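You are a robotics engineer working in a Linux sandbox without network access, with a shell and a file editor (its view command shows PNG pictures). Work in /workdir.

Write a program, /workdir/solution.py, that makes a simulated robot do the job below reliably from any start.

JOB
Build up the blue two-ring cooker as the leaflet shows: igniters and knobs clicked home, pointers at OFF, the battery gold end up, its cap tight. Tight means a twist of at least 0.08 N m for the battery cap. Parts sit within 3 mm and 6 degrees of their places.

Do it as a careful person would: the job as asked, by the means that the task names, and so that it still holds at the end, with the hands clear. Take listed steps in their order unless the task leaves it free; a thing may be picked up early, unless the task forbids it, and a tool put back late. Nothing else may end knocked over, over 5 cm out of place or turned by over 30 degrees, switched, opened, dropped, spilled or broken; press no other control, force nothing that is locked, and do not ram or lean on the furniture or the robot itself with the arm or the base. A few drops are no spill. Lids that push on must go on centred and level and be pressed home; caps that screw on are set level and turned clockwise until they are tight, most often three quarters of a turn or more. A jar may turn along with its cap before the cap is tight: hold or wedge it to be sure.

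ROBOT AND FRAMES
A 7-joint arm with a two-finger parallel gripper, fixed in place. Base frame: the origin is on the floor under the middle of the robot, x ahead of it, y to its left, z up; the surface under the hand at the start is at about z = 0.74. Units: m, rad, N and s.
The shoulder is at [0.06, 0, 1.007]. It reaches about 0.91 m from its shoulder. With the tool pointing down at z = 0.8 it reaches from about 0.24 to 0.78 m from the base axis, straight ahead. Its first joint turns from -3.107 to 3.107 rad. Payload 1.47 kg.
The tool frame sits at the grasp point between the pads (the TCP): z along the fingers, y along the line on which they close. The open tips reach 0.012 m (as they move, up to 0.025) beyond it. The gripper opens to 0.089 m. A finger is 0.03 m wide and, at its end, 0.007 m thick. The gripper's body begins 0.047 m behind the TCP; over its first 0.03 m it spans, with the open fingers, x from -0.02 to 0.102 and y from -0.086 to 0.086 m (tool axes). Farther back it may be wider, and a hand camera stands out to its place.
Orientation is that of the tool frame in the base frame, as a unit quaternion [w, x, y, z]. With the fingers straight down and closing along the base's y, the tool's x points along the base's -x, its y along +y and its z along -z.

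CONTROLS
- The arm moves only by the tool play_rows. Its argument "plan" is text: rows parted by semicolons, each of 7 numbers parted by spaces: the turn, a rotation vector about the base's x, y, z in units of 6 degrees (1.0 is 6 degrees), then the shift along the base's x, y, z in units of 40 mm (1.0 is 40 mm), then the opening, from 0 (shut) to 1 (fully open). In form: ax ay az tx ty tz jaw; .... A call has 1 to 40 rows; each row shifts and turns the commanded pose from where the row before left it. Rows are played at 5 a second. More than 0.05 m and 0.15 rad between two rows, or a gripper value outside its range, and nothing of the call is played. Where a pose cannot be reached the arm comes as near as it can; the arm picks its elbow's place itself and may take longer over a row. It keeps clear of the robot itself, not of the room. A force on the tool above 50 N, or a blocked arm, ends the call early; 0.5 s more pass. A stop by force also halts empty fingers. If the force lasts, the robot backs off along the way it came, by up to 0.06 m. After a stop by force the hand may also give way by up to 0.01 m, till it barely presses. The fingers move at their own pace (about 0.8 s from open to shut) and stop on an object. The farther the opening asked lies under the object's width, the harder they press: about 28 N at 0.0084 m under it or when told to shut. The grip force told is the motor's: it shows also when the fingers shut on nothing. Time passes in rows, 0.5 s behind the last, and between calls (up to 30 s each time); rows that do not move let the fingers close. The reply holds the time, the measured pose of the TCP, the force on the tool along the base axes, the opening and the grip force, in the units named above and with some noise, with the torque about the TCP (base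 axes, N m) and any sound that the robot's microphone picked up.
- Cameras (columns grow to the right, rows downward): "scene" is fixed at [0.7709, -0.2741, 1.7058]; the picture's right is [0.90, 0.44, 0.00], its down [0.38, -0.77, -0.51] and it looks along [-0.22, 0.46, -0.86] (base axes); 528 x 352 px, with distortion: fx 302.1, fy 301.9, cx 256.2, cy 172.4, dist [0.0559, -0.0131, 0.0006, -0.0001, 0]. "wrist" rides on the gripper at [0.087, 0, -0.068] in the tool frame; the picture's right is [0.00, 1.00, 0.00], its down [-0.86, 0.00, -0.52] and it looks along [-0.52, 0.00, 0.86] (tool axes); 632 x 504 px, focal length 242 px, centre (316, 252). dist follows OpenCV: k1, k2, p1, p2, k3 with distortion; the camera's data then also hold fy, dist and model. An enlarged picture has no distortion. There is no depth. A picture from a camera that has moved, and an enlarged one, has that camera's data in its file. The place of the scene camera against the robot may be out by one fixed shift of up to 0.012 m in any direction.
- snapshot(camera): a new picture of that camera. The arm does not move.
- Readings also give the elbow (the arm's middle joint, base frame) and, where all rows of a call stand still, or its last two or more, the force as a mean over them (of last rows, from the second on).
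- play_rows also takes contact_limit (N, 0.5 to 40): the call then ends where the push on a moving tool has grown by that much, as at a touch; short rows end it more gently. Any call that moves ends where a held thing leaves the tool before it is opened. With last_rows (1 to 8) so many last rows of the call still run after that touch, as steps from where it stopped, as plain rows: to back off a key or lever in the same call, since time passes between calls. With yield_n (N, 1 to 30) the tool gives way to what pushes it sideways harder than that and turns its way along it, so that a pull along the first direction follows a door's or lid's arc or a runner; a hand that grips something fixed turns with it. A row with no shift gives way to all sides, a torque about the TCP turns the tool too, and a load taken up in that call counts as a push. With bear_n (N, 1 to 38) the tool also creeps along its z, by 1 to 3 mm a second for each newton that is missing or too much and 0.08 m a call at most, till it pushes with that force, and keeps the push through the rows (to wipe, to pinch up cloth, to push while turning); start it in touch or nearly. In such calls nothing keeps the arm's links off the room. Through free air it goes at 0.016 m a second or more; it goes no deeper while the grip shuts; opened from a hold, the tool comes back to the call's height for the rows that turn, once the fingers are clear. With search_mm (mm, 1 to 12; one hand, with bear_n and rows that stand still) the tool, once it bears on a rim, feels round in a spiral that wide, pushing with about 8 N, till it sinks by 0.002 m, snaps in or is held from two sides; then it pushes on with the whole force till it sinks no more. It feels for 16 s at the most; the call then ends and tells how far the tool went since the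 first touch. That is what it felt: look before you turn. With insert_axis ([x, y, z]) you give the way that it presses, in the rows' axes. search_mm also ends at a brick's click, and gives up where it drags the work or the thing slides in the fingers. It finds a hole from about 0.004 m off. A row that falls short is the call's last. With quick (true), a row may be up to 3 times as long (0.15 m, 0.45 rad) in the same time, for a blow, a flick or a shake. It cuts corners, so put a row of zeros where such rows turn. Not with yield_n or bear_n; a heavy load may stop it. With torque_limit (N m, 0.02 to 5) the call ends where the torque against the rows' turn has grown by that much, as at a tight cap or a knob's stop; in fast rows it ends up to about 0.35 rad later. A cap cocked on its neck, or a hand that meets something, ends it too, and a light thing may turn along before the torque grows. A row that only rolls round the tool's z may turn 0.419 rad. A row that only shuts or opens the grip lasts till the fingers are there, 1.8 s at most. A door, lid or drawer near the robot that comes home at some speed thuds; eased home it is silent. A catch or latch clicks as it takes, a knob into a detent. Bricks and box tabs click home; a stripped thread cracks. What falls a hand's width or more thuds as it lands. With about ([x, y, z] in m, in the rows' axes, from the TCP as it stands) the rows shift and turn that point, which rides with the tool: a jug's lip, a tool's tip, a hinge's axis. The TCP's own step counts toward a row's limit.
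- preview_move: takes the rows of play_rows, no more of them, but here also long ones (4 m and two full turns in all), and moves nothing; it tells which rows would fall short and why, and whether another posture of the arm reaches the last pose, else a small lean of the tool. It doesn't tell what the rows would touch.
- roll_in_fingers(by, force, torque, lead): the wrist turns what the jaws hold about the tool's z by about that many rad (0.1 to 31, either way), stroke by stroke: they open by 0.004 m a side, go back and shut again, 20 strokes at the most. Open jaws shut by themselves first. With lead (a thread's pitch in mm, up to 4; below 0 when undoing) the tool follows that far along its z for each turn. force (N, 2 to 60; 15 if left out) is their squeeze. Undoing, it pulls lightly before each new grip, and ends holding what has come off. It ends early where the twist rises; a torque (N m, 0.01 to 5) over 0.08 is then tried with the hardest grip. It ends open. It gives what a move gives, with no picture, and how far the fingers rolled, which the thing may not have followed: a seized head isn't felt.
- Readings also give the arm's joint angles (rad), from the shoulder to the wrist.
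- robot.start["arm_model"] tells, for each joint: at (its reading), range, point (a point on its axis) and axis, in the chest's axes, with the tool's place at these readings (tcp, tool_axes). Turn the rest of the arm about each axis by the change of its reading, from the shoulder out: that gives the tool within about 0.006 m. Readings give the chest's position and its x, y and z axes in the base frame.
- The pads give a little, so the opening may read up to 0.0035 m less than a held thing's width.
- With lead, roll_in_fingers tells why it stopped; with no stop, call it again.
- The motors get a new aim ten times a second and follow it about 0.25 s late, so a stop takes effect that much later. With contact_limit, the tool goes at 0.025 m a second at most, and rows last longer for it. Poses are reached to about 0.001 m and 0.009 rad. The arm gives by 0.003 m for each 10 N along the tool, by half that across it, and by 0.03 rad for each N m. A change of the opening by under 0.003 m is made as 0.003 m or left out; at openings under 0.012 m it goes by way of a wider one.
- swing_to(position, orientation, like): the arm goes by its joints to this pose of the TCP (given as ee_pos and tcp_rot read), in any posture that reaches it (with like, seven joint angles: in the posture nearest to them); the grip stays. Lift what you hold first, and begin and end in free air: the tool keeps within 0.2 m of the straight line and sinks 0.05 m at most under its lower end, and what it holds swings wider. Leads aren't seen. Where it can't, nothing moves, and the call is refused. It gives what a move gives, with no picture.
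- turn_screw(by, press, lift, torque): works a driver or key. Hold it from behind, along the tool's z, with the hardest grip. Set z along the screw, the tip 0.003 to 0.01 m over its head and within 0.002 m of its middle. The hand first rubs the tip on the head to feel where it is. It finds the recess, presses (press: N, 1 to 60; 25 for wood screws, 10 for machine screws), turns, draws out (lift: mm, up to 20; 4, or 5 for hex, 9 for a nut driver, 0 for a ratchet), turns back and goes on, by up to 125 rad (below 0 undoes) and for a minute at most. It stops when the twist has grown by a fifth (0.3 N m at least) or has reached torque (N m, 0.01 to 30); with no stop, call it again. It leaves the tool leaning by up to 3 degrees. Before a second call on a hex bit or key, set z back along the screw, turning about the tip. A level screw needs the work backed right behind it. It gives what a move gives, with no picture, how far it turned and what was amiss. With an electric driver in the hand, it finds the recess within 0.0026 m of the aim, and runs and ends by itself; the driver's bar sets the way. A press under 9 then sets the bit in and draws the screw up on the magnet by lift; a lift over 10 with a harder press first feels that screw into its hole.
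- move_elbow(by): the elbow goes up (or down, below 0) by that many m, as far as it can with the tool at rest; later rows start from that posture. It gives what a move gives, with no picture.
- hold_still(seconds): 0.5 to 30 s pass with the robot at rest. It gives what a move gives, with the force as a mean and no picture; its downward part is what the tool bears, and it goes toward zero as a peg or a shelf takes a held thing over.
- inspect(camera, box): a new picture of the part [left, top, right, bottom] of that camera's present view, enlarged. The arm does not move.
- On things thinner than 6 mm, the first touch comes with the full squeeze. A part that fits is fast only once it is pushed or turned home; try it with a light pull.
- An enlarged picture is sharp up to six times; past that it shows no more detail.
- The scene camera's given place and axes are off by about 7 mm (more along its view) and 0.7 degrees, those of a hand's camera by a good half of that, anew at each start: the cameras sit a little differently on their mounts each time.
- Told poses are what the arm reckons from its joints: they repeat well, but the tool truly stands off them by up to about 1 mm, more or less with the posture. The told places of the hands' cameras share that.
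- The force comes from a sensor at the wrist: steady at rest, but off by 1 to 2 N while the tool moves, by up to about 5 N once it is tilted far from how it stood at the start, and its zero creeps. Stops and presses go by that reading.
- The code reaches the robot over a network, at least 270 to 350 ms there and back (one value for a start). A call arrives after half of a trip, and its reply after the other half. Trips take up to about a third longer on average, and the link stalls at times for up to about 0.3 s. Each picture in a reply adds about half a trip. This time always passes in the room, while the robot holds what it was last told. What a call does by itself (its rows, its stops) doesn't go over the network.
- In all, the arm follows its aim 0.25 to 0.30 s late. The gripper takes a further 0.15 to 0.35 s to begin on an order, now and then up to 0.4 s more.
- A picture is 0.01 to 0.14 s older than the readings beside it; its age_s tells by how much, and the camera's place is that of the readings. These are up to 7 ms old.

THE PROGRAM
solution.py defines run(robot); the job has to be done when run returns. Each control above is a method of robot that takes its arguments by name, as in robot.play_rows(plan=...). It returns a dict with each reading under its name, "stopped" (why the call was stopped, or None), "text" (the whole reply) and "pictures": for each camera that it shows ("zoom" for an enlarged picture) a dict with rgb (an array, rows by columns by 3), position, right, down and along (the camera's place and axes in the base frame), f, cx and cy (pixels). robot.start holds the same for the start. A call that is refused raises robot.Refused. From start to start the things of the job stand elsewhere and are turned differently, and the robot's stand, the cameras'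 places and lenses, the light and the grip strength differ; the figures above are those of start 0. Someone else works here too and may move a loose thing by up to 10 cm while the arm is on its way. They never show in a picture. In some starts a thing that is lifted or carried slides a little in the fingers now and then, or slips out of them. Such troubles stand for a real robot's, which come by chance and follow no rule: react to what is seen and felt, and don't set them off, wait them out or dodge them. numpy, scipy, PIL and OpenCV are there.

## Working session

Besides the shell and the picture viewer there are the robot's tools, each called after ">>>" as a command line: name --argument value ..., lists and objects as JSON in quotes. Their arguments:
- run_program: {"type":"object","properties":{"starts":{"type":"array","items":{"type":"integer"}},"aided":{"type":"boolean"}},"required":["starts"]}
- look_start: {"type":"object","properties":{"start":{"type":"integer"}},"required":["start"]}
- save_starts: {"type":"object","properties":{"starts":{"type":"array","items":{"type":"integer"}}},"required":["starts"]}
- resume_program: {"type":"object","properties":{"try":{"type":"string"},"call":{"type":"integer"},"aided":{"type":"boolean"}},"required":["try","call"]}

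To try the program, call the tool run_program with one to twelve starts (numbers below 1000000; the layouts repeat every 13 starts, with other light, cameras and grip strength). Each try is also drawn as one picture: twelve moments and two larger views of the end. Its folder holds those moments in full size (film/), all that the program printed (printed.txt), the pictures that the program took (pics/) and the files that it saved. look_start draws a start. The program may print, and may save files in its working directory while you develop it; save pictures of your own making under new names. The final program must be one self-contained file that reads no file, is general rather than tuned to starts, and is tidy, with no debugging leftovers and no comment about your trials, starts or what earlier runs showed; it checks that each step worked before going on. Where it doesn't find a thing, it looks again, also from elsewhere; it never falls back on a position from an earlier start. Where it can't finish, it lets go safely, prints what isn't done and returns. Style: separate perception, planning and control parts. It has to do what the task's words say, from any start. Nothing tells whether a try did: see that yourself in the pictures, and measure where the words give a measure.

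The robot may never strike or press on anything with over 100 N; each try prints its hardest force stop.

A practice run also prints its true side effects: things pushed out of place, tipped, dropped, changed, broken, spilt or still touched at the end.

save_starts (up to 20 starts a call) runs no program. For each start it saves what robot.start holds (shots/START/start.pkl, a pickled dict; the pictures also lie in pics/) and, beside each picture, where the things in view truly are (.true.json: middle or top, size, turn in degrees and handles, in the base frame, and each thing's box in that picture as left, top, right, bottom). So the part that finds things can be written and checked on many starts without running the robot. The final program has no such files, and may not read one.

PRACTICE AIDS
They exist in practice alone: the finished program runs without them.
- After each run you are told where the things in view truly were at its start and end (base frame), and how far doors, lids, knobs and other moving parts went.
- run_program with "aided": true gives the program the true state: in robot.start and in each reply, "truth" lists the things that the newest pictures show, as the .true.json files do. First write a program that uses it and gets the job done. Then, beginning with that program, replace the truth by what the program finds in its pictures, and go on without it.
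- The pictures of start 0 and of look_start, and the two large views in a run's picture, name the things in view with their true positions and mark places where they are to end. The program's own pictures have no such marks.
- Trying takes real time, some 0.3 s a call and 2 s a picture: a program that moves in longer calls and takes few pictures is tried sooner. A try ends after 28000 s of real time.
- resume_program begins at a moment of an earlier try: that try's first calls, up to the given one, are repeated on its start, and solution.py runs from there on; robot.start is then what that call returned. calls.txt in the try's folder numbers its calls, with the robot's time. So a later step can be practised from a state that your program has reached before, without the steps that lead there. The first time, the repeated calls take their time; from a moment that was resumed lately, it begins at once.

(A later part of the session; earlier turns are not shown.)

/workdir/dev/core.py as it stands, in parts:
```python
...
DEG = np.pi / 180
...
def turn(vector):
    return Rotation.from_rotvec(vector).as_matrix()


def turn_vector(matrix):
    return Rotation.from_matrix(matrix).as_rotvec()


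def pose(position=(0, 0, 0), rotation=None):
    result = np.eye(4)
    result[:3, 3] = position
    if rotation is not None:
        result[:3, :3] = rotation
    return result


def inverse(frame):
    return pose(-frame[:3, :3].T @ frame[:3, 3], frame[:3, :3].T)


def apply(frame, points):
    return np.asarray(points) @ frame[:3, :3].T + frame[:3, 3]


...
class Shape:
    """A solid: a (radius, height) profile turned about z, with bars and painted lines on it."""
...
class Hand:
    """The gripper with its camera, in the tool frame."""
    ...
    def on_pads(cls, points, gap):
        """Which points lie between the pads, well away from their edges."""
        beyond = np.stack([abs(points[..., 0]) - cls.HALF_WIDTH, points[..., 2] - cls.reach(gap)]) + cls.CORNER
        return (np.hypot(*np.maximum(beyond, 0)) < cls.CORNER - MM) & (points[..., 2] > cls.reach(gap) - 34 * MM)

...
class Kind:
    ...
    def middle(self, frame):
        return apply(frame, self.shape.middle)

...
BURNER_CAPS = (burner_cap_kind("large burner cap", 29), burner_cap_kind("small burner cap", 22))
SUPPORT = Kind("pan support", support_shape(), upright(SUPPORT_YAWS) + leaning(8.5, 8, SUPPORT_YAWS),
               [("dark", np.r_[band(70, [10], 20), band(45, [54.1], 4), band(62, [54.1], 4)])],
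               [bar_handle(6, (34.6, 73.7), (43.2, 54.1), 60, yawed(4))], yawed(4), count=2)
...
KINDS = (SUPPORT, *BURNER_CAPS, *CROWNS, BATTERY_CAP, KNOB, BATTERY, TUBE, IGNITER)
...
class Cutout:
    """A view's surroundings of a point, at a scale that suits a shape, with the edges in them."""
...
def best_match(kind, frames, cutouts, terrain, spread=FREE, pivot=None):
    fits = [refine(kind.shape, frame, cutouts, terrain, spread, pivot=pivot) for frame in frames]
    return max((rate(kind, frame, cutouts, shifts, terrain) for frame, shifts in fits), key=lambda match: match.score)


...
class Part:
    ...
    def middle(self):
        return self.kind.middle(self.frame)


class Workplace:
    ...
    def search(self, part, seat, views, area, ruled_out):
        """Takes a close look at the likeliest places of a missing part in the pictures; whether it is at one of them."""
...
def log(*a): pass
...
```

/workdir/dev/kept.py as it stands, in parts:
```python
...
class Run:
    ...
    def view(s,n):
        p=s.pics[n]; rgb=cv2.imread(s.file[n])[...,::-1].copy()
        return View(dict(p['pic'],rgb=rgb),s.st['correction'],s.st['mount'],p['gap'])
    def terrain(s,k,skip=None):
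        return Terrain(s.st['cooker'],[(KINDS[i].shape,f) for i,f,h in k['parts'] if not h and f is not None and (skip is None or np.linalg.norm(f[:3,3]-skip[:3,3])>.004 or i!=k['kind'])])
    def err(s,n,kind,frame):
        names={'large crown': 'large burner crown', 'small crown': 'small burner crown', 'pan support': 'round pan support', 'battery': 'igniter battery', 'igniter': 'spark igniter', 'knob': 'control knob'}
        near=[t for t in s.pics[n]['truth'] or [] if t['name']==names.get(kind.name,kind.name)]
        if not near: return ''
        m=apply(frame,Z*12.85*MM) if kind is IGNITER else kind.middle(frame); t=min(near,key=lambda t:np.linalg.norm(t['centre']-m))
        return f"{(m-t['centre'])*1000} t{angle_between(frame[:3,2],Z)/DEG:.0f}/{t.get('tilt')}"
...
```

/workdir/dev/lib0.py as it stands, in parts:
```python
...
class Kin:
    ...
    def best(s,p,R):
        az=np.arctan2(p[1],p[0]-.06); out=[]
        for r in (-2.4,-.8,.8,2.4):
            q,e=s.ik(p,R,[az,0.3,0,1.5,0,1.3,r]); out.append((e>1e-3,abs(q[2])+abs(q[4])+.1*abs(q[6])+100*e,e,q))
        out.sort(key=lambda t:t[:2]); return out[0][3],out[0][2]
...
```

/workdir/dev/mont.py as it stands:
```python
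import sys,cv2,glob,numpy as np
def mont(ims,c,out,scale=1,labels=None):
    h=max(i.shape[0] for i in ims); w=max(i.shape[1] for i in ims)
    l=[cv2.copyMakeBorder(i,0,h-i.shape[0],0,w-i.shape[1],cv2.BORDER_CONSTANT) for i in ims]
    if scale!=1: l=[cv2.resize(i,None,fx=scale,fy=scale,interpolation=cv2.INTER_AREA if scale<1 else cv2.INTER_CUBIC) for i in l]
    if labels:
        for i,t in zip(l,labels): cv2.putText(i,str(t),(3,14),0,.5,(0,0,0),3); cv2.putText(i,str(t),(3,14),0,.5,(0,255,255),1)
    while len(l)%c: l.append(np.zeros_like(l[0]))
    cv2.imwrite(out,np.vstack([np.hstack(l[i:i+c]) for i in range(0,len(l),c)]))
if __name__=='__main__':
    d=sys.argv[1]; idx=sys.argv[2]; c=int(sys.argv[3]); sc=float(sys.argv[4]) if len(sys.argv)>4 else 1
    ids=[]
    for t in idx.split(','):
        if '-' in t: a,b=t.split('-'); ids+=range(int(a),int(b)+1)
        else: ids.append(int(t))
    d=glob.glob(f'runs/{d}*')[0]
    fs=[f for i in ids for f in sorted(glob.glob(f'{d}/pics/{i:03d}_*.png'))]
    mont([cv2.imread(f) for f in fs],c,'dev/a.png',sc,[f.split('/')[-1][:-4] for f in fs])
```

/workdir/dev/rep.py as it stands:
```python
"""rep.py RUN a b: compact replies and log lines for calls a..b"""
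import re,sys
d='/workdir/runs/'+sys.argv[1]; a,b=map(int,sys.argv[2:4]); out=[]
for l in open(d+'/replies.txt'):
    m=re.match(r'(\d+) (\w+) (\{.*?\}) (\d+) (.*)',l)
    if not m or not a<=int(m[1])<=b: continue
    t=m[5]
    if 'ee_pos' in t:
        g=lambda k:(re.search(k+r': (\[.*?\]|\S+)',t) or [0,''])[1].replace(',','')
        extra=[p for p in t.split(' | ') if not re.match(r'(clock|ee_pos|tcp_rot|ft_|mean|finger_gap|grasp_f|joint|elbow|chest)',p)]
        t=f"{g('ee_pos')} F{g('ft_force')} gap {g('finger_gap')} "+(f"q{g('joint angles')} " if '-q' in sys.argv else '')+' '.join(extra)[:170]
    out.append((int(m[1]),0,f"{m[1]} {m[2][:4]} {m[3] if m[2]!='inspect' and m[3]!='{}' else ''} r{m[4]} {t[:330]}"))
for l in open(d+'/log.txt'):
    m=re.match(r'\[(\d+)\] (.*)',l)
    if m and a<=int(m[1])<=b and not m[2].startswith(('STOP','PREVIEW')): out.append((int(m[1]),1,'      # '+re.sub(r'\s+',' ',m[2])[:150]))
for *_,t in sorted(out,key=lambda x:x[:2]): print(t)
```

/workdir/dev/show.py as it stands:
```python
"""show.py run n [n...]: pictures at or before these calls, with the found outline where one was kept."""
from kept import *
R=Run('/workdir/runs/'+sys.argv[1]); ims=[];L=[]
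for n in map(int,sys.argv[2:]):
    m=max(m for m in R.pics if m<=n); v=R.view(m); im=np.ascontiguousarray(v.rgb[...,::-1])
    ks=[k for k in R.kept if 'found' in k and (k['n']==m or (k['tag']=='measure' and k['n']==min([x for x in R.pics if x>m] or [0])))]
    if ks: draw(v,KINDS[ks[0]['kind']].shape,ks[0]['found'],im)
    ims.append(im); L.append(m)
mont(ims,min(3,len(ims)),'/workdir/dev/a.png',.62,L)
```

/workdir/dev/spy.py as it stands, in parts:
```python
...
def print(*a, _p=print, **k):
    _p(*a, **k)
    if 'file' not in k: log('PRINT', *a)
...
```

```bash
cd /workdir; python3 dev/rep.py 017_start38 511 545 | grep "#"; cd dev; python3 show.py 017_start38 498 514 517 520 529 532;  grep -h -B1 -A1 " felt stop\| felt None" ../runs/01[5-7]*/log.txt | sed 's/  */ /g' | cut -c1-150 | grep -v "^--\|STOP" | head -60; grep -h "lowered" ../runs/01[5-7]*/log.txt | wc -l
```

```text
      # ===== 7 small burner cap clock 1018.6
      # measure small burner cap e 0.70 c 0.64 moved [1.1 2. 0.1] <est-true [0.5 1.8 0. ] tilt 1/0>
      # misfit 0.8 0.3 0.6 [-0.2 0.8 0.3]
      # ===== 9 right pan support clock 1025.2
      # search pan support ['0.68/0.69'] <est-true [ 0.4 2.1 -0.7] tilt 3/3>
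      # measure pan support e 0.61 c 0.78 moved [-0.4 -0.5 0.1] <est-true [ 0. 1.6 -0.7] tilt 3/3>
      # move seat cost 0.0 w 6 tilt 3
      # hover e 0.66 shift [-0.3 0.1 -0. ] <est-true [-0.3 1.7 -0.7] tilt 3/3>
      # at grasp [-0. -0. 0.4] [-0.2 0.2 0.3]
      # gripped gap 6.1 of 6.0 [-0.5 -0.1 0.3]
      # hold e 0.62 shift [-0.4 -0.4 0. ] turn [ 0. -0.2 -0.1] <est-true [0.7 1.1 0.3] tilt 0/0>
      # fixture [ 0.1 0.9 -0. ]
[116] lowered [0.4 0.4 4.4] lift 0.0 [-0.3 0. 0.1]
[117] felt None [2.6 1.8 7.5] ['chest position: [-0.0, -0.0, 1.0071]', 'chest axes: [[1.0, 0.0, 0.0001], [0.0, 1.0, 0.0], [-0.0001, 0.0, 1.0]]']
[120] felt in [ 1.7 1.3 -0.4] [1.9 1.4 1.7]
[201] felt stopped in row 2: it sank and bears again, or is held from two sides; the commanded pose is now the measured one [ 0.5 -0.4 1.7] ['chest ax
[201] felt in [ 0. -0.6 -0.4] [ 0.5 -0.4 1.7]
[352] felt stopped in row 2: it sank and bears again, or is held from two sides; the commanded pose is now the measured one [-0.3 0. 0.6] ['chest axes
[352] felt in [-0.1 -2.2 -1.4] [-0.3 0. 0.6]
[121] felt stopped in row 2: it sank and bears again, or is held from two sides; the commanded pose is now the measured one [-1.7 -0.7 1.6] ['chest ax
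[123] felt in [ 2.5 2. -0.6] [-0.5 -0.6 -0.1]
[117] lowered [-0.1 0. 4.9] lift 0.0 [-0.3 -0.2 -0.2]
[118] felt None [ 0.9 -2.5 8.8] ['chest position: [-0.0002, -0.0001, 1.007]', 'chest axes: [[1.0, 0.0, 0.0001], [0.0, 1.0, 0.0002], [-0.0001, -0.0002,
[121] felt in [-0.4 0. -0.8] [2.5 0.3 1.6]
[258] felt stopped in row 2: it sank and bears again, or is held from two sides; the commanded pose is now the measured one [ 0.1 -0.8 1.1] ['chest ax
[258] felt in [ 0.3 -0.5 -0.1] [ 0.1 -0.8 1.1]
[343] felt stopped in row 2: it sank and bears again, or is held from two sides; the commanded pose is now the measured one [-0.1 -0.5 0.9] ['chest ax
[343] felt in [-0.3 0. -1.3] [-0.1 -0.5 0.9]
[377] felt stopped in row 2: it sank and bears again, or is held from two sides; the commanded pose is now the measured one [0.6 0.5 1.8] ['chest axes
[377] felt in [-1.1 -1.7 -0.9] [0.6 0.5 1.8]
[118] felt stopped in row 2: it sank and bears again, or is held from two sides; the commanded pose is now the measured one [ 0. 0. -0.2] ['chest axes
[118] felt in [ 5.7 -7. -2.9] [ 0. 0. -0.2]
[148] SOUND snap
[148] felt stopped in row 2: it sank and bears again, or is held from two sides; the commanded pose is now the measured one [0.6 0.5 0.6] ['heard: sna
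[148] felt in [-0.5 0.3 -1.4] [0.6 0.5 0.6]
[116] felt stopped in row 2: it sank and bears again, or is held from two sides; the commanded pose is now the measured one [-0.3 0.4 1.1] ['chest axe
[116] felt in [-0. -0.3 0.3] [-0.3 0.4 1.1]
[374] felt stopped in row 2: it sank and bears again, or is held from two sides; the commanded pose is now the measured one [-0.3 -0.1 1.1] ['chest ax
[374] felt in [ 0.2 0.7 -0.8] [-0.3 -0.1 1.1]
[408] felt stopped in row 2: it sank and bears again, or is held from two sides; the commanded pose is now the measured one [0.6 0.6 0.1] ['chest axes
[408] felt in [-1.9 -0.5 -1.5] [0.6 0.6 0.1]
[652] lowered [-0.1 0.5 8.2] lift 0.0 [0.1 0.1 0.1]
[653] felt None [-4.7 -2. 8.6] ['chest position: [-0.0003, 0.0, 1.0071]', 'chest axes: [[1.0, 0.0, 0.0002], [0.0, 1.0, 0.0001], [-0.0002, -0.0001, 1.0
[655] felt in [0.4 0.5 1.5] [-0.4 0. -0.1]
[711] felt stopped in row 2: it sank and bears again, or is held from two sides; the commanded pose is now the measured one [-0.2 -0.1 1.4] ['chest ax
[711] felt in [-1.6 -0.3 -0.4] [-0.2 -0.1 1.4]
[667] felt stopped in row 2: it sank and bears again, or is held from two sides; the commanded pose is now the measured one [-0.3 0.1 1. ] ['chest axe
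[667] felt in [-1.1 -0.5 -0.2] [-0.3 0.1 1. ]
[725] felt stopped in row 2: it sank and bears again, or is held from two sides; the commanded pose is now the measured one [ 0. -0.5 1.2] ['chest axe
[725] felt in [-1. -0.9 0.3] [ 0. -0.5 1.2]
[211] lowered [-0.2 -0.1 5.7] lift 0.0 [-0.2 -0.8 -0.2]
[212] felt None [-3.1 -0.9 8.5] ['chest position: [-0.0002, -0.0003, 1.007]', 'chest axes: [[1.0, 0.0, 0.0003], [0.0, 1.0, 0.0001], [-0.0003, -0.0001,
[215] felt in [-0.4 -0.4 1.4] [ 0.3 -0.1 2.6]
[301] felt stopped in row 2: it sank and bears again, or is held from two sides; the commanded pose is now the measured one [0.1 0.1 1.2] ['chest axes
[301] felt in [-2. -0.3 1.6] [0.1 0.1 1.2]
[335] lowered [ 0.8 -0.2 10.2] lift 0.0 [ 0. -0.1 1.2]
[336] felt None [ 3.9 -7.5 7.6] ['chest position: [-0.0001, -0.0005, 1.007]', 'chest axes: [[1.0, 0.0, 0.0001], [0.0, 1.0, 0.0003], [-0.0001, -0.0003,
[339] felt in [-0.2 0.2 -0.4] [ 3.7 -3.9 2.3]
[116] lowered [0.4 0.9 5.3] lift 0.0 [ 0.3 0.6 -0.1]
[117] felt None [4.8 5. 5.9] ['chest position: [-0.0001, 0.0001, 1.007]', 'chest axes: [[1.0, 0.0, 0.0], [0.0, 1.0, -0.0001], [0.0, 0.0001, 1.0]]']
[120] felt in [0.4 0.4 0.8] [2.8 0.8 2.4]
[138] felt stopped in row 2: it sank and bears again, or is held from two sides; the commanded pose is now the measured one [ 0.1 -0.2 1.6] ['chest ax
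[138] felt in [-1.6 -1.1 0.5] [ 0.1 -0.2 1.6]
[217] felt stopped in row 2: it sank and bears again, or is held from two sides; the commanded pose is now the measured one [-0.3 -0.7 0.9] ['chest ax
[217] felt in [-0.2 0.5 0.5] [-0.3 -0.7 0.9]
[303] lowered [-0.5 -0.1 5.3] lift 0.0 [-0.1 0.1 0.1]
[304] felt None [-6.1 1.4 9.9] ['chest position: [-0.0003, 0.0003, 1.0071]', 'chest axes: [[1.0, 0.0, 0.0003], [0.0, 1.0, -0.0001], [-0.0003, 0.0001, 
[307] felt in [-0.6 0.4 -0.7] [ 0. -0.5 0.8]
[659] felt stopped in row 2: it sank and bears again, or is held from two sides; the commanded pose is now the measured one [ 0.6 -0.7 2.9] ['chest ax
[660] felt in [-1.9 0.1 0.2] [ 0.2 -0.3 0.6]
[116] lowered [ 0.3 -0.4 5.7] lift 0.0 [-0.1 -0.4 0.2]
[117] felt None [-1.5 1.3 6.4] ['chest position: [-0.0001, 0.0001, 1.007]', 'chest axes: [[1.0, 0.0, 0.0001], [0.0, 1.0, 0.0], [-0.0001, 0.0, 1.0]]']
252
```

View /workdir/dev/a.png

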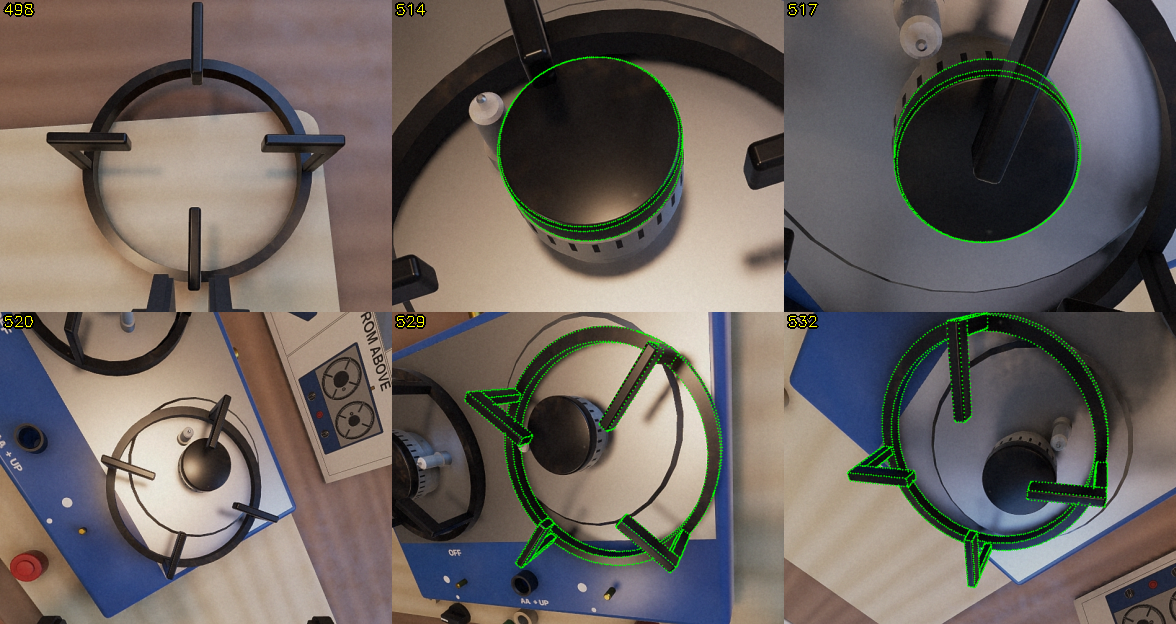

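```bash
cd /workdir; python3 dev/rep.py 017_start32 340 402 | grep "#\|^349\|^348"; cd dev; cat > raw.py <<'E'
"""raw.py RUN:n ...: the pictures without marks"""
from kept import *
ims=[];L=[];RS={}
for a in sys.argv[1:]:
    r,n=a.split(':'); R=RS.setdefault(r,None) or Run('/workdir/runs/'+r); RS[r]=R
    m=max(m for m in R.pics if m<=int(n)); ims.append(np.ascontiguousarray(R.view(m).rgb[...,::-1])); L.append(r[-2:]+':%d'%m)
mont(ims,min(3,len(ims)),'/workdir/dev/a.png',.62,L)
E
python3 raw.py 017_start32:369 017_start32:372 017_start32:400 017_start37:205 017_start37:208 017_start28:400
```

```text
      # hover e 0.78 shift [ 0.1 -0.2 -0. ] <est-true [ 0.1 0.9 -0.4] tilt 0/0>
      # at grasp [-0.8 0.4 -1.1] [0. 0. 0.]
      # gripped gap 57.7 of 58.0 [-0.9 -0.1 0.1]
348 prev  r11 every row is in reach
349 play  r12 [0.4737 0.0749 0.8853] F[-0.4 -0.6 -0.5] gap 0.0021 stopped in row 8: the held thing left the tool; the commanded pose is now the measured one
      # PRINT large burner cap: it slipped out of the fingers
      # ===== 4 large crown clock 702.7
      # measure large crown e 0.62 c 0.40 moved [-0.1 0. 0.4] <est-true [-0.1 0.8 -0.4] tilt 0/0>
      # misfit 1.2 -0.2 0.2 [ 0.1 1.2 -0.2]
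      # ===== 6 large burner cap clock 713.8
      # search large burner cap ['0.78/0.93'] <est-true [ 0.1 1.3 -4.9] tilt 4/180>
      # measure large burner cap e 0.65 c 0.68 moved [-0.4 -0.3 -0.5] <est-true [-0.3 1. -5.4] tilt 1/180>
      # move seat cost 1.2 w 58 tilt 1
      # hover e 0.72 shift [0.2 0.3 0. ] <est-true [-0.1 1.3 -5.4] tilt 0/180>
      # at grasp [-0.5 -0.6 -1.3] [-0.3 0.1 -0.2]
      # gripped gap 57.7 of 58.0 [-0.1 -0.2 -0.4]
      # hold e 0.61 shift [-0.8 0.1 -1.2] turn [ 0.4 0.2 -0. ] <est-true [ 0.3 0.5 -5.1] tilt 1/179>
      # fixture [-0.1 1.4 0. ]
      # lowered [ 1.1 -0.5 1.7] lift 0.0 [-0.2 -0.1 2.1]
      #  felt None [ 1.6 -1.4 7.7] ['chest position: [-0.0002, 0.0001, 1.007]', 'chest axes: [[1.0, 0.0, 0.0001], [0.0, 1.0, 0.0], [-0.0001, 0.0, 1.0]]']
      # felt in [-1.2 -1.7 0.5] [ 0.2 -0.2 -0.2]
      # measure large burner cap e 0.72 c 0.91 moved [-0. 0.4 0.9] <est-true [-0. 0.7 -4.7] tilt 0/180>
      # misfit 1.3 1.4 0.2 [1.3 0.2 1.4]
      # ===== 7 small burner cap clock 805.2
```

View /workdir/dev/a.png

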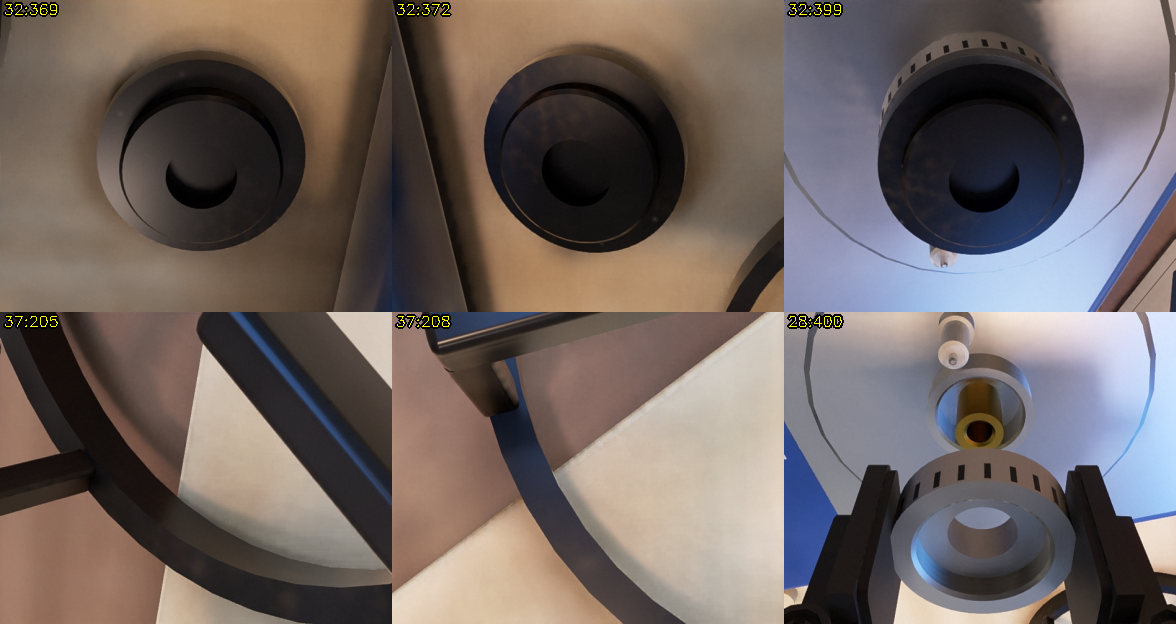

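```bash
cd /workdir; python3 dev/rep.py 017_start28 386 415 | grep "#"; python3 dev/rep.py 017_start37 88 128 | grep "#"; grep -h "\] hold" runs/017*/log.txt | sed 's/  */ /g' | python3 -c "
import sys,re,numpy as np
for l in sys.stdin:
    m=re.search(r'e (\S+) shift \[(.*?)\] turn \[(.*?)\] .*true \[(.*?)\]',l)
    if not m: continue
    s,t,e=[np.array(m[i].split(),float) for i in (2,3,4)]
    if np.linalg.norm(s)>2.5 or np.linalg.norm(t)>3 or np.linalg.norm(e)>3 or float(m[1])<.4: print(l.strip())
"; python3 - <<'E'
import re,glob,numpy as np,collections
# insertion statistics
T=collections.defaultdict(list)
for f in sorted(glob.glob('runs/01[67]*/log.txt')):
    L=open(f).read().split('\n'); step=''
    for i,l in enumerate(L):
        if '=====' in l: step=' '.join(l.split()[4:-2]) if 'left' in l or 'right' in l or 'large' in l or 'small' in l else ' '.join(l.split()[3:-2])
        m=re.search(r'lowered \[(.*?)\] lift (\S+) \[(.*?)\]',l)
        if m:
            v=np.array(m[1].split(),float); nxt=[x for x in L[i+1:i+5] if 'felt in' in x][:1] if any(' felt ' in x for x in L[i+1:i+4]) else []
            T[step].append((v[2],np.array(re.search(r'\[([^\]]*)\] \[',nxt[0].split('felt in')[1])[1].split(),float) if nxt else None))
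for k,v in T.items(): print(k,len(v),'direct z',np.round(np.percentile([a for a,b in v if b is None],[0,50,100]),1),'| searched:',' '.join(f"{a:.1f}>{b[2]:.1f}({np.hypot(*b[:2]):.1f})" for a,b in v if b is not None))
E
```

```text
      # measure small crown e 0.73 c 0.78 moved [-0.3 -0.7 0.7] <est-true [-0.5 -1.9 1.3] tilt 0/0>
      # move seat cost 0.2 w 44 tilt 0
      # hover e 0.67 shift [ 0.1 0.1 -0. ] <est-true [-0.5 -1.8 1.3] tilt 0/0>
      # at grasp [0.1 0.5 0.1] [ 0. -0.2 0. ]
      # gripped gap 44.0 of 44.0 [-0.2 -0.4 0. ]
      # hold e 0.31 shift [-1.9 0. 0.2] turn [ 0.2 5.9 -0. ] <est-true [ 2. -3.7 -4.6] tilt 6/1>
      # fixture [-0.2 0.2 -0. ]
      # lowered [0.2 0.1 8.8] lift 0.0 [ 0. -0.3 0.3]
      #  felt stopped in row 2: it sank and bears again, or is held from two sides; the commanded pose is now the measured one [ 0.7 -0.5 1.4] ['chest axes: [
      # felt in [ 1.2 -1.6 -6.2] [ 0.7 -0.5 1.4]
      # measure small crown e 0.68 c 0.40 moved [-1.7 2.1 6. ] <est-true [ 0.1 -2.4 1.1] tilt 0/0>
      # misfit 1.0 -0.3 0.1 [-1. 0.1 -0.3]
      # ===== 6 large burner cap clock 787.8
      # measure igniter e 0.56 c 0.60 moved [-1.1 -0.5 1.6] <est-true [1.4 0.2 0.5] tilt 90/90>
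      # move rest cost 4.4 w 9 tilt 0
      # hover e 0.54 shift [ 0.3 0.2 -0. ] <est-true [1.7 0.3 0.5] tilt 90/90>
      # at grasp [-0.1 -0.2 -0.3] [-0.1 0.1 0. ]
      # gripped gap 0.0 of 9.1 [0. 0. 0.]
      # PRINT left igniter: the fingers did not close on it as they should
      # measure igniter e 0.03 c 0.01 moved [-8.6 11.4 -0.4] <est-true [ 1. 117.1 -0.7] tilt 95/90>
      # measure igniter e 0.04 c 0.08 moved [-10.4 10.5 1.4] <est-true [ -3.7 117.8 1.1] tilt 96/90>
      # search igniter ['0.42/0.52', '0.31/0.40', '0.20/0.79', '0.21/0.40', '0.21/0.39'] <est-true [1.5 0.6 0.2] tilt 92/90>
      # measure igniter e 0.54 c 0.61 moved [ 0.2 -0.2 -0.6] <est-true [ 1.6 0.5 -0.5] tilt 90/90>
      # move rest cost 4.6 w 9 tilt 0
[561] hold e 0.60 shift [-1.4 0.1 3.7] turn [ 0.1 -3.5 -0. ] <est-true [ 0.9 -0.3 0.8] tilt 4/4>
[84] hold e 0.39 shift [-0. 0.2 0.1] turn [-0. 0.2 -0.1] <est-true [ 1.2 0.9 -0.3] tilt 90/90>
[400] hold e 0.31 shift [-1.9 0. 0.2] turn [ 0.2 5.9 -0. ] <est-true [ 2. -3.7 -4.6] tilt 6/1>
[112] hold e 0.36 shift [-0.1 -0.1 0.3] turn [ 0.2 -0.6 -0.1] <est-true [-0.2 -0.8 0.1] tilt 0/1>
[286] hold e 0.37 shift [-0.3 -0.1 -0.2] turn [ 0.5 0.3 -0.3] <est-true [ 0. -0.6 0.3] tilt 1/1>
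[729] hold e 0.66 shift [-0.9 -0.2 1.3] turn [-1. 3.2 1.2] <est-true [-0.1 -0.7 -0.8] tilt 4/1>
[385] hold e 0.61 shift [-0.8 0.1 -1.2] turn [ 0.4 0.2 -0. ] <est-true [ 0.3 0.5 -5.1] tilt 1/179>
[479] hold e 0.63 shift [-10.7 0.2 4.7] turn [ -0.1 -16.7 0. ] <est-true [ 0.4 0.2 -1.2] tilt 16/17>
[110] hold e 0.34 shift [ 0. -0.5 0.2] turn [-0.1 -0.5 0.1] <est-true [-0.1 2.1 -0.4] tilt 1/1>
igniter 35 direct z [-0.5  0.9  1.8] | searched: 5.9>0.3(0.3) 5.7>1.4(0.6) 5.3>0.8(0.6) 6.2>0.5(1.9) 6.0>0.5(0.5) 5.7>1.3(0.7) 5.8>1.0(1.3) 6.0>0.6(1.1) 6.3>1.3(1.0) 6.0>1.0(0.8) 5.6>0.8(1.4) 5.5>0.7(1.5) 7.1>1.1(2.3) 6.2>0.9(1.9) 6.3>0.4(1.1) 6.2>0.7(1.4) 5.4>0.3(0.4) 6.6>1.1(0.8)
mixing tube 34 direct z [-1.  -0.3  0.2] | searched: 5.1>1.6(2.0) 5.3>-0.7(0.7) 5.3>-0.5(1.3) 5.0>-1.0(1.0) 3.8>0.5(3.3) 4.9>-0.9(0.8) 6.0>-0.4(0.6)
crown 34 direct z [-0.6  0.   0.5] | searched: 9.6>-0.8(0.7) 3.3>-1.5(2.0) 10.2>-0.4(0.3) 8.9>-1.5(2.1) 8.8>-6.2(2.0) 3.7>-1.3(1.0) 2.9>-1.9(1.1) 8.9>-0.9(1.1) 9.6>-0.9(0.3) 3.8>0.1(0.5)
burner cap 34 direct z [-0.5  0.7  2.2] | searched: 1.7>0.5(2.1) 3.1>-1.0(2.8) 4.3>-0.1(3.1) 5.0>0.4(2.9)
pan support 34 direct z [-0.9 -0.4  1. ] | searched: 
battery 17 direct z [-1.2 -0.3  2.3] | searched: 
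battery cap 17 direct z [2.4 3.4 4. ] | searched: 6.0>4.3(0.6)
knob 34 direct z [0.7 1.2 2.4] | searched: 8.2>1.5(0.6) 7.5>-0.4(1.6) 6.8>-0.2(1.2) 8.1>0.3(1.3) 9.0>0.2(1.9) 8.4>1.2(0.2) 9.3>1.4(0.6) 7.6>-0.5(2.2) 9.0>1.3(0.8) 8.4>0.6(1.1) 8.7>0.8(0.7) 8.7>0.7(0.8) 8.5>0.9(0.7) 8.1>0.0(1.2) 8.5>1.0(0.6) 8.4>0.2(1.8) 7.0>-0.2(0.7) 8.9>0.8(0.2) 8.1>0.9(0.6)
```

```bash
cd /workdir/dev; cat > h6.py <<'E'
from kept import *
for d in sorted(glob.glob('/workdir/runs/01[67]*')):
    R=Run(d)
    for k in R.kept:
        if k['tag']!='hold' or KINDS[k['kind']] is not SUPPORT: continue
        h=SUPPORT.handles[0]; g=k['grasp']; best=None
        for f in h.frames:
            p=apply(inverse(g)@f,h.spots)
            if abs(p[:,1]).max()<.004 and Hand.on_pads(p,h.width).any(): best=p[Hand.on_pads(p,h.width)]; c=apply(inverse(f)@g,best.mean(0))
        r=np.linalg.norm(best-best.mean(0),axis=1).mean()
        tip=turn_vector(k['found'][:3,:3]@k['frame'][:3,:3].T)@R.pics[k['n']]['tool'][:3,:3]/DEG
        print(d[-2:],'tilt %3.0f'%(np.arcsin(g[2,0])/DEG),'r %.1f lever %.0f'%(r*1000,c[0]*1000),'tip %.0f'%tip[1],end=' | ')
    print()
E
python3 h6.py; cat > fith.py <<'E'
from kept import *
R=Run('/workdir/runs/017_start32')
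for n in (372,402):
  k=[k for k in R.kept if k['tag']=='measure' and abs(k['n']-n)<3][0]; ns=sorted(m for m in R.pics if m<=k['n'])[-2:]; V=[R.view(m) for m in ns]; T=R.terrain(k,k['frame'])
  for hole in (8.8,9.2,9.6,10):
   for depth in (4,6):
    sh=Shape([(hole,0),(22.6,0),(22.6,6),(29,6),(29,12.35),(28.3,13.4),(0,14.2),(0,depth),(hole,depth)]); kind=replace(BURNER_CAPS[0],shape=sh)
    C=[Cutout(v,kind.middle(k['found']),.01,sh) for v in V]
    m=best_match(kind,[k['found']@pose(Z*.0184,turn(X*np.pi))],C,T); print(n,hole,depth,'%.3f'%m.edges,R.err(k['n'],kind,m.frame))
E
python3 fith.py
```

```text
13 tilt  -0 r 8.3 lever 48 tip -0 | 13 tilt  -0 r 8.7 lever 49 tip 0 | 
15 tilt  -0 r 8.7 lever 49 tip 0 | 15 tilt   8 r 8.7 lever 49 tip -0 | 
20 tilt   8 r 8.7 lever 50 tip 4 | 20 tilt  30 r 9.9 lever 54 tip -16 | 
21 tilt   0 r 8.7 lever 49 tip -0 | 21 tilt  -0 r 8.7 lever 49 tip 0 | 
23 tilt  -0 r 8.7 lever 49 tip -4 | 23 tilt  -0 r 8.7 lever 49 tip -3 | 

26 tilt  -0 r 8.3 lever 48 tip 0 | 26 tilt  -0 r 8.7 lever 49 tip -3 | 
27 tilt  -8 r 8.8 lever 49 tip -0 | 27 tilt   7 r 8.8 lever 49 tip -0 | 
28 tilt  -0 r 8.8 lever 49 tip -0 | 28 tilt   7 r 8.8 lever 49 tip -0 | 
29 tilt   0 r 8.7 lever 49 tip -0 | 29 tilt   0 r 8.7 lever 49 tip 0 | 
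30 tilt  -8 r 8.7 lever 49 tip -0 | 30 tilt   8 r 8.8 lever 49 tip -0 | 
31 tilt  -0 r 8.7 lever 49 tip 0 | 31 tilt  15 r 8.9 lever 50 tip -0 | 
32 tilt  -0 r 8.8 lever 49 tip -0 | 32 tilt   0 r 8.8 lever 49 tip -0 | 
33 tilt  -7 r 8.7 lever 49 tip -1 | 33 tilt  30 r 9.7 lever 52 tip -17 | 
35 tilt   0 r 8.8 lever 49 tip 0 | 35 tilt   0 r 8.8 lever 49 tip -0 | 
36 tilt  -0 r 8.3 lever 50 tip -0 | 36 tilt  -0 r 8.7 lever 49 tip -0 | 
37 tilt   0 r 8.7 lever 49 tip -0 | 37 tilt  15 r 8.9 lever 51 tip -1 | 
38 tilt   0 r 8.8 lever 49 tip 0 | 38 tilt  -0 r 8.8 lever 49 tip -0 | 
372 8.8 4 0.603 [-0.1  0.9 -1.1] t180/180
372 8.8 6 0.605 [-0.1  0.9 -1.1] t180/180
372 9.2 4 0.619 [-0.1  0.9 -1.1] t180/180
372 9.2 6 0.621 [-0.1  0.9 -1.1] t180/180
372 9.6 4 0.624 [-0.1  0.9 -1.1] t180/180
372 9.6 6 0.628 [-0.1  0.9 -1.1] t180/180
372 10 4 0.622 [-0.1  0.9 -1.2] t180/180
372 10 6 0.625 [-0.1  0.9 -1.2] t180/180
402 8.8 4 0.619 [ 0.   0.6 -0.7] t180/180
402 8.8 6 0.615 [ 0.   0.6 -0.7] t180/180
402 9.2 4 0.633 [ 0.   0.6 -0.7] t180/180
402 9.2 6 0.635 [ 0.   0.6 -0.6] t180/180
402 9.6 4 0.639 [ 0.   0.6 -0.7] t180/180
402 9.6 6 0.644 [ 0.   0.6 -0.6] t180/180
402 10 4 0.635 [ 0.   0.6 -0.7] t180/180
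402 10 6 0.644 [ 0.   0.6 -0.8] t180/180
```

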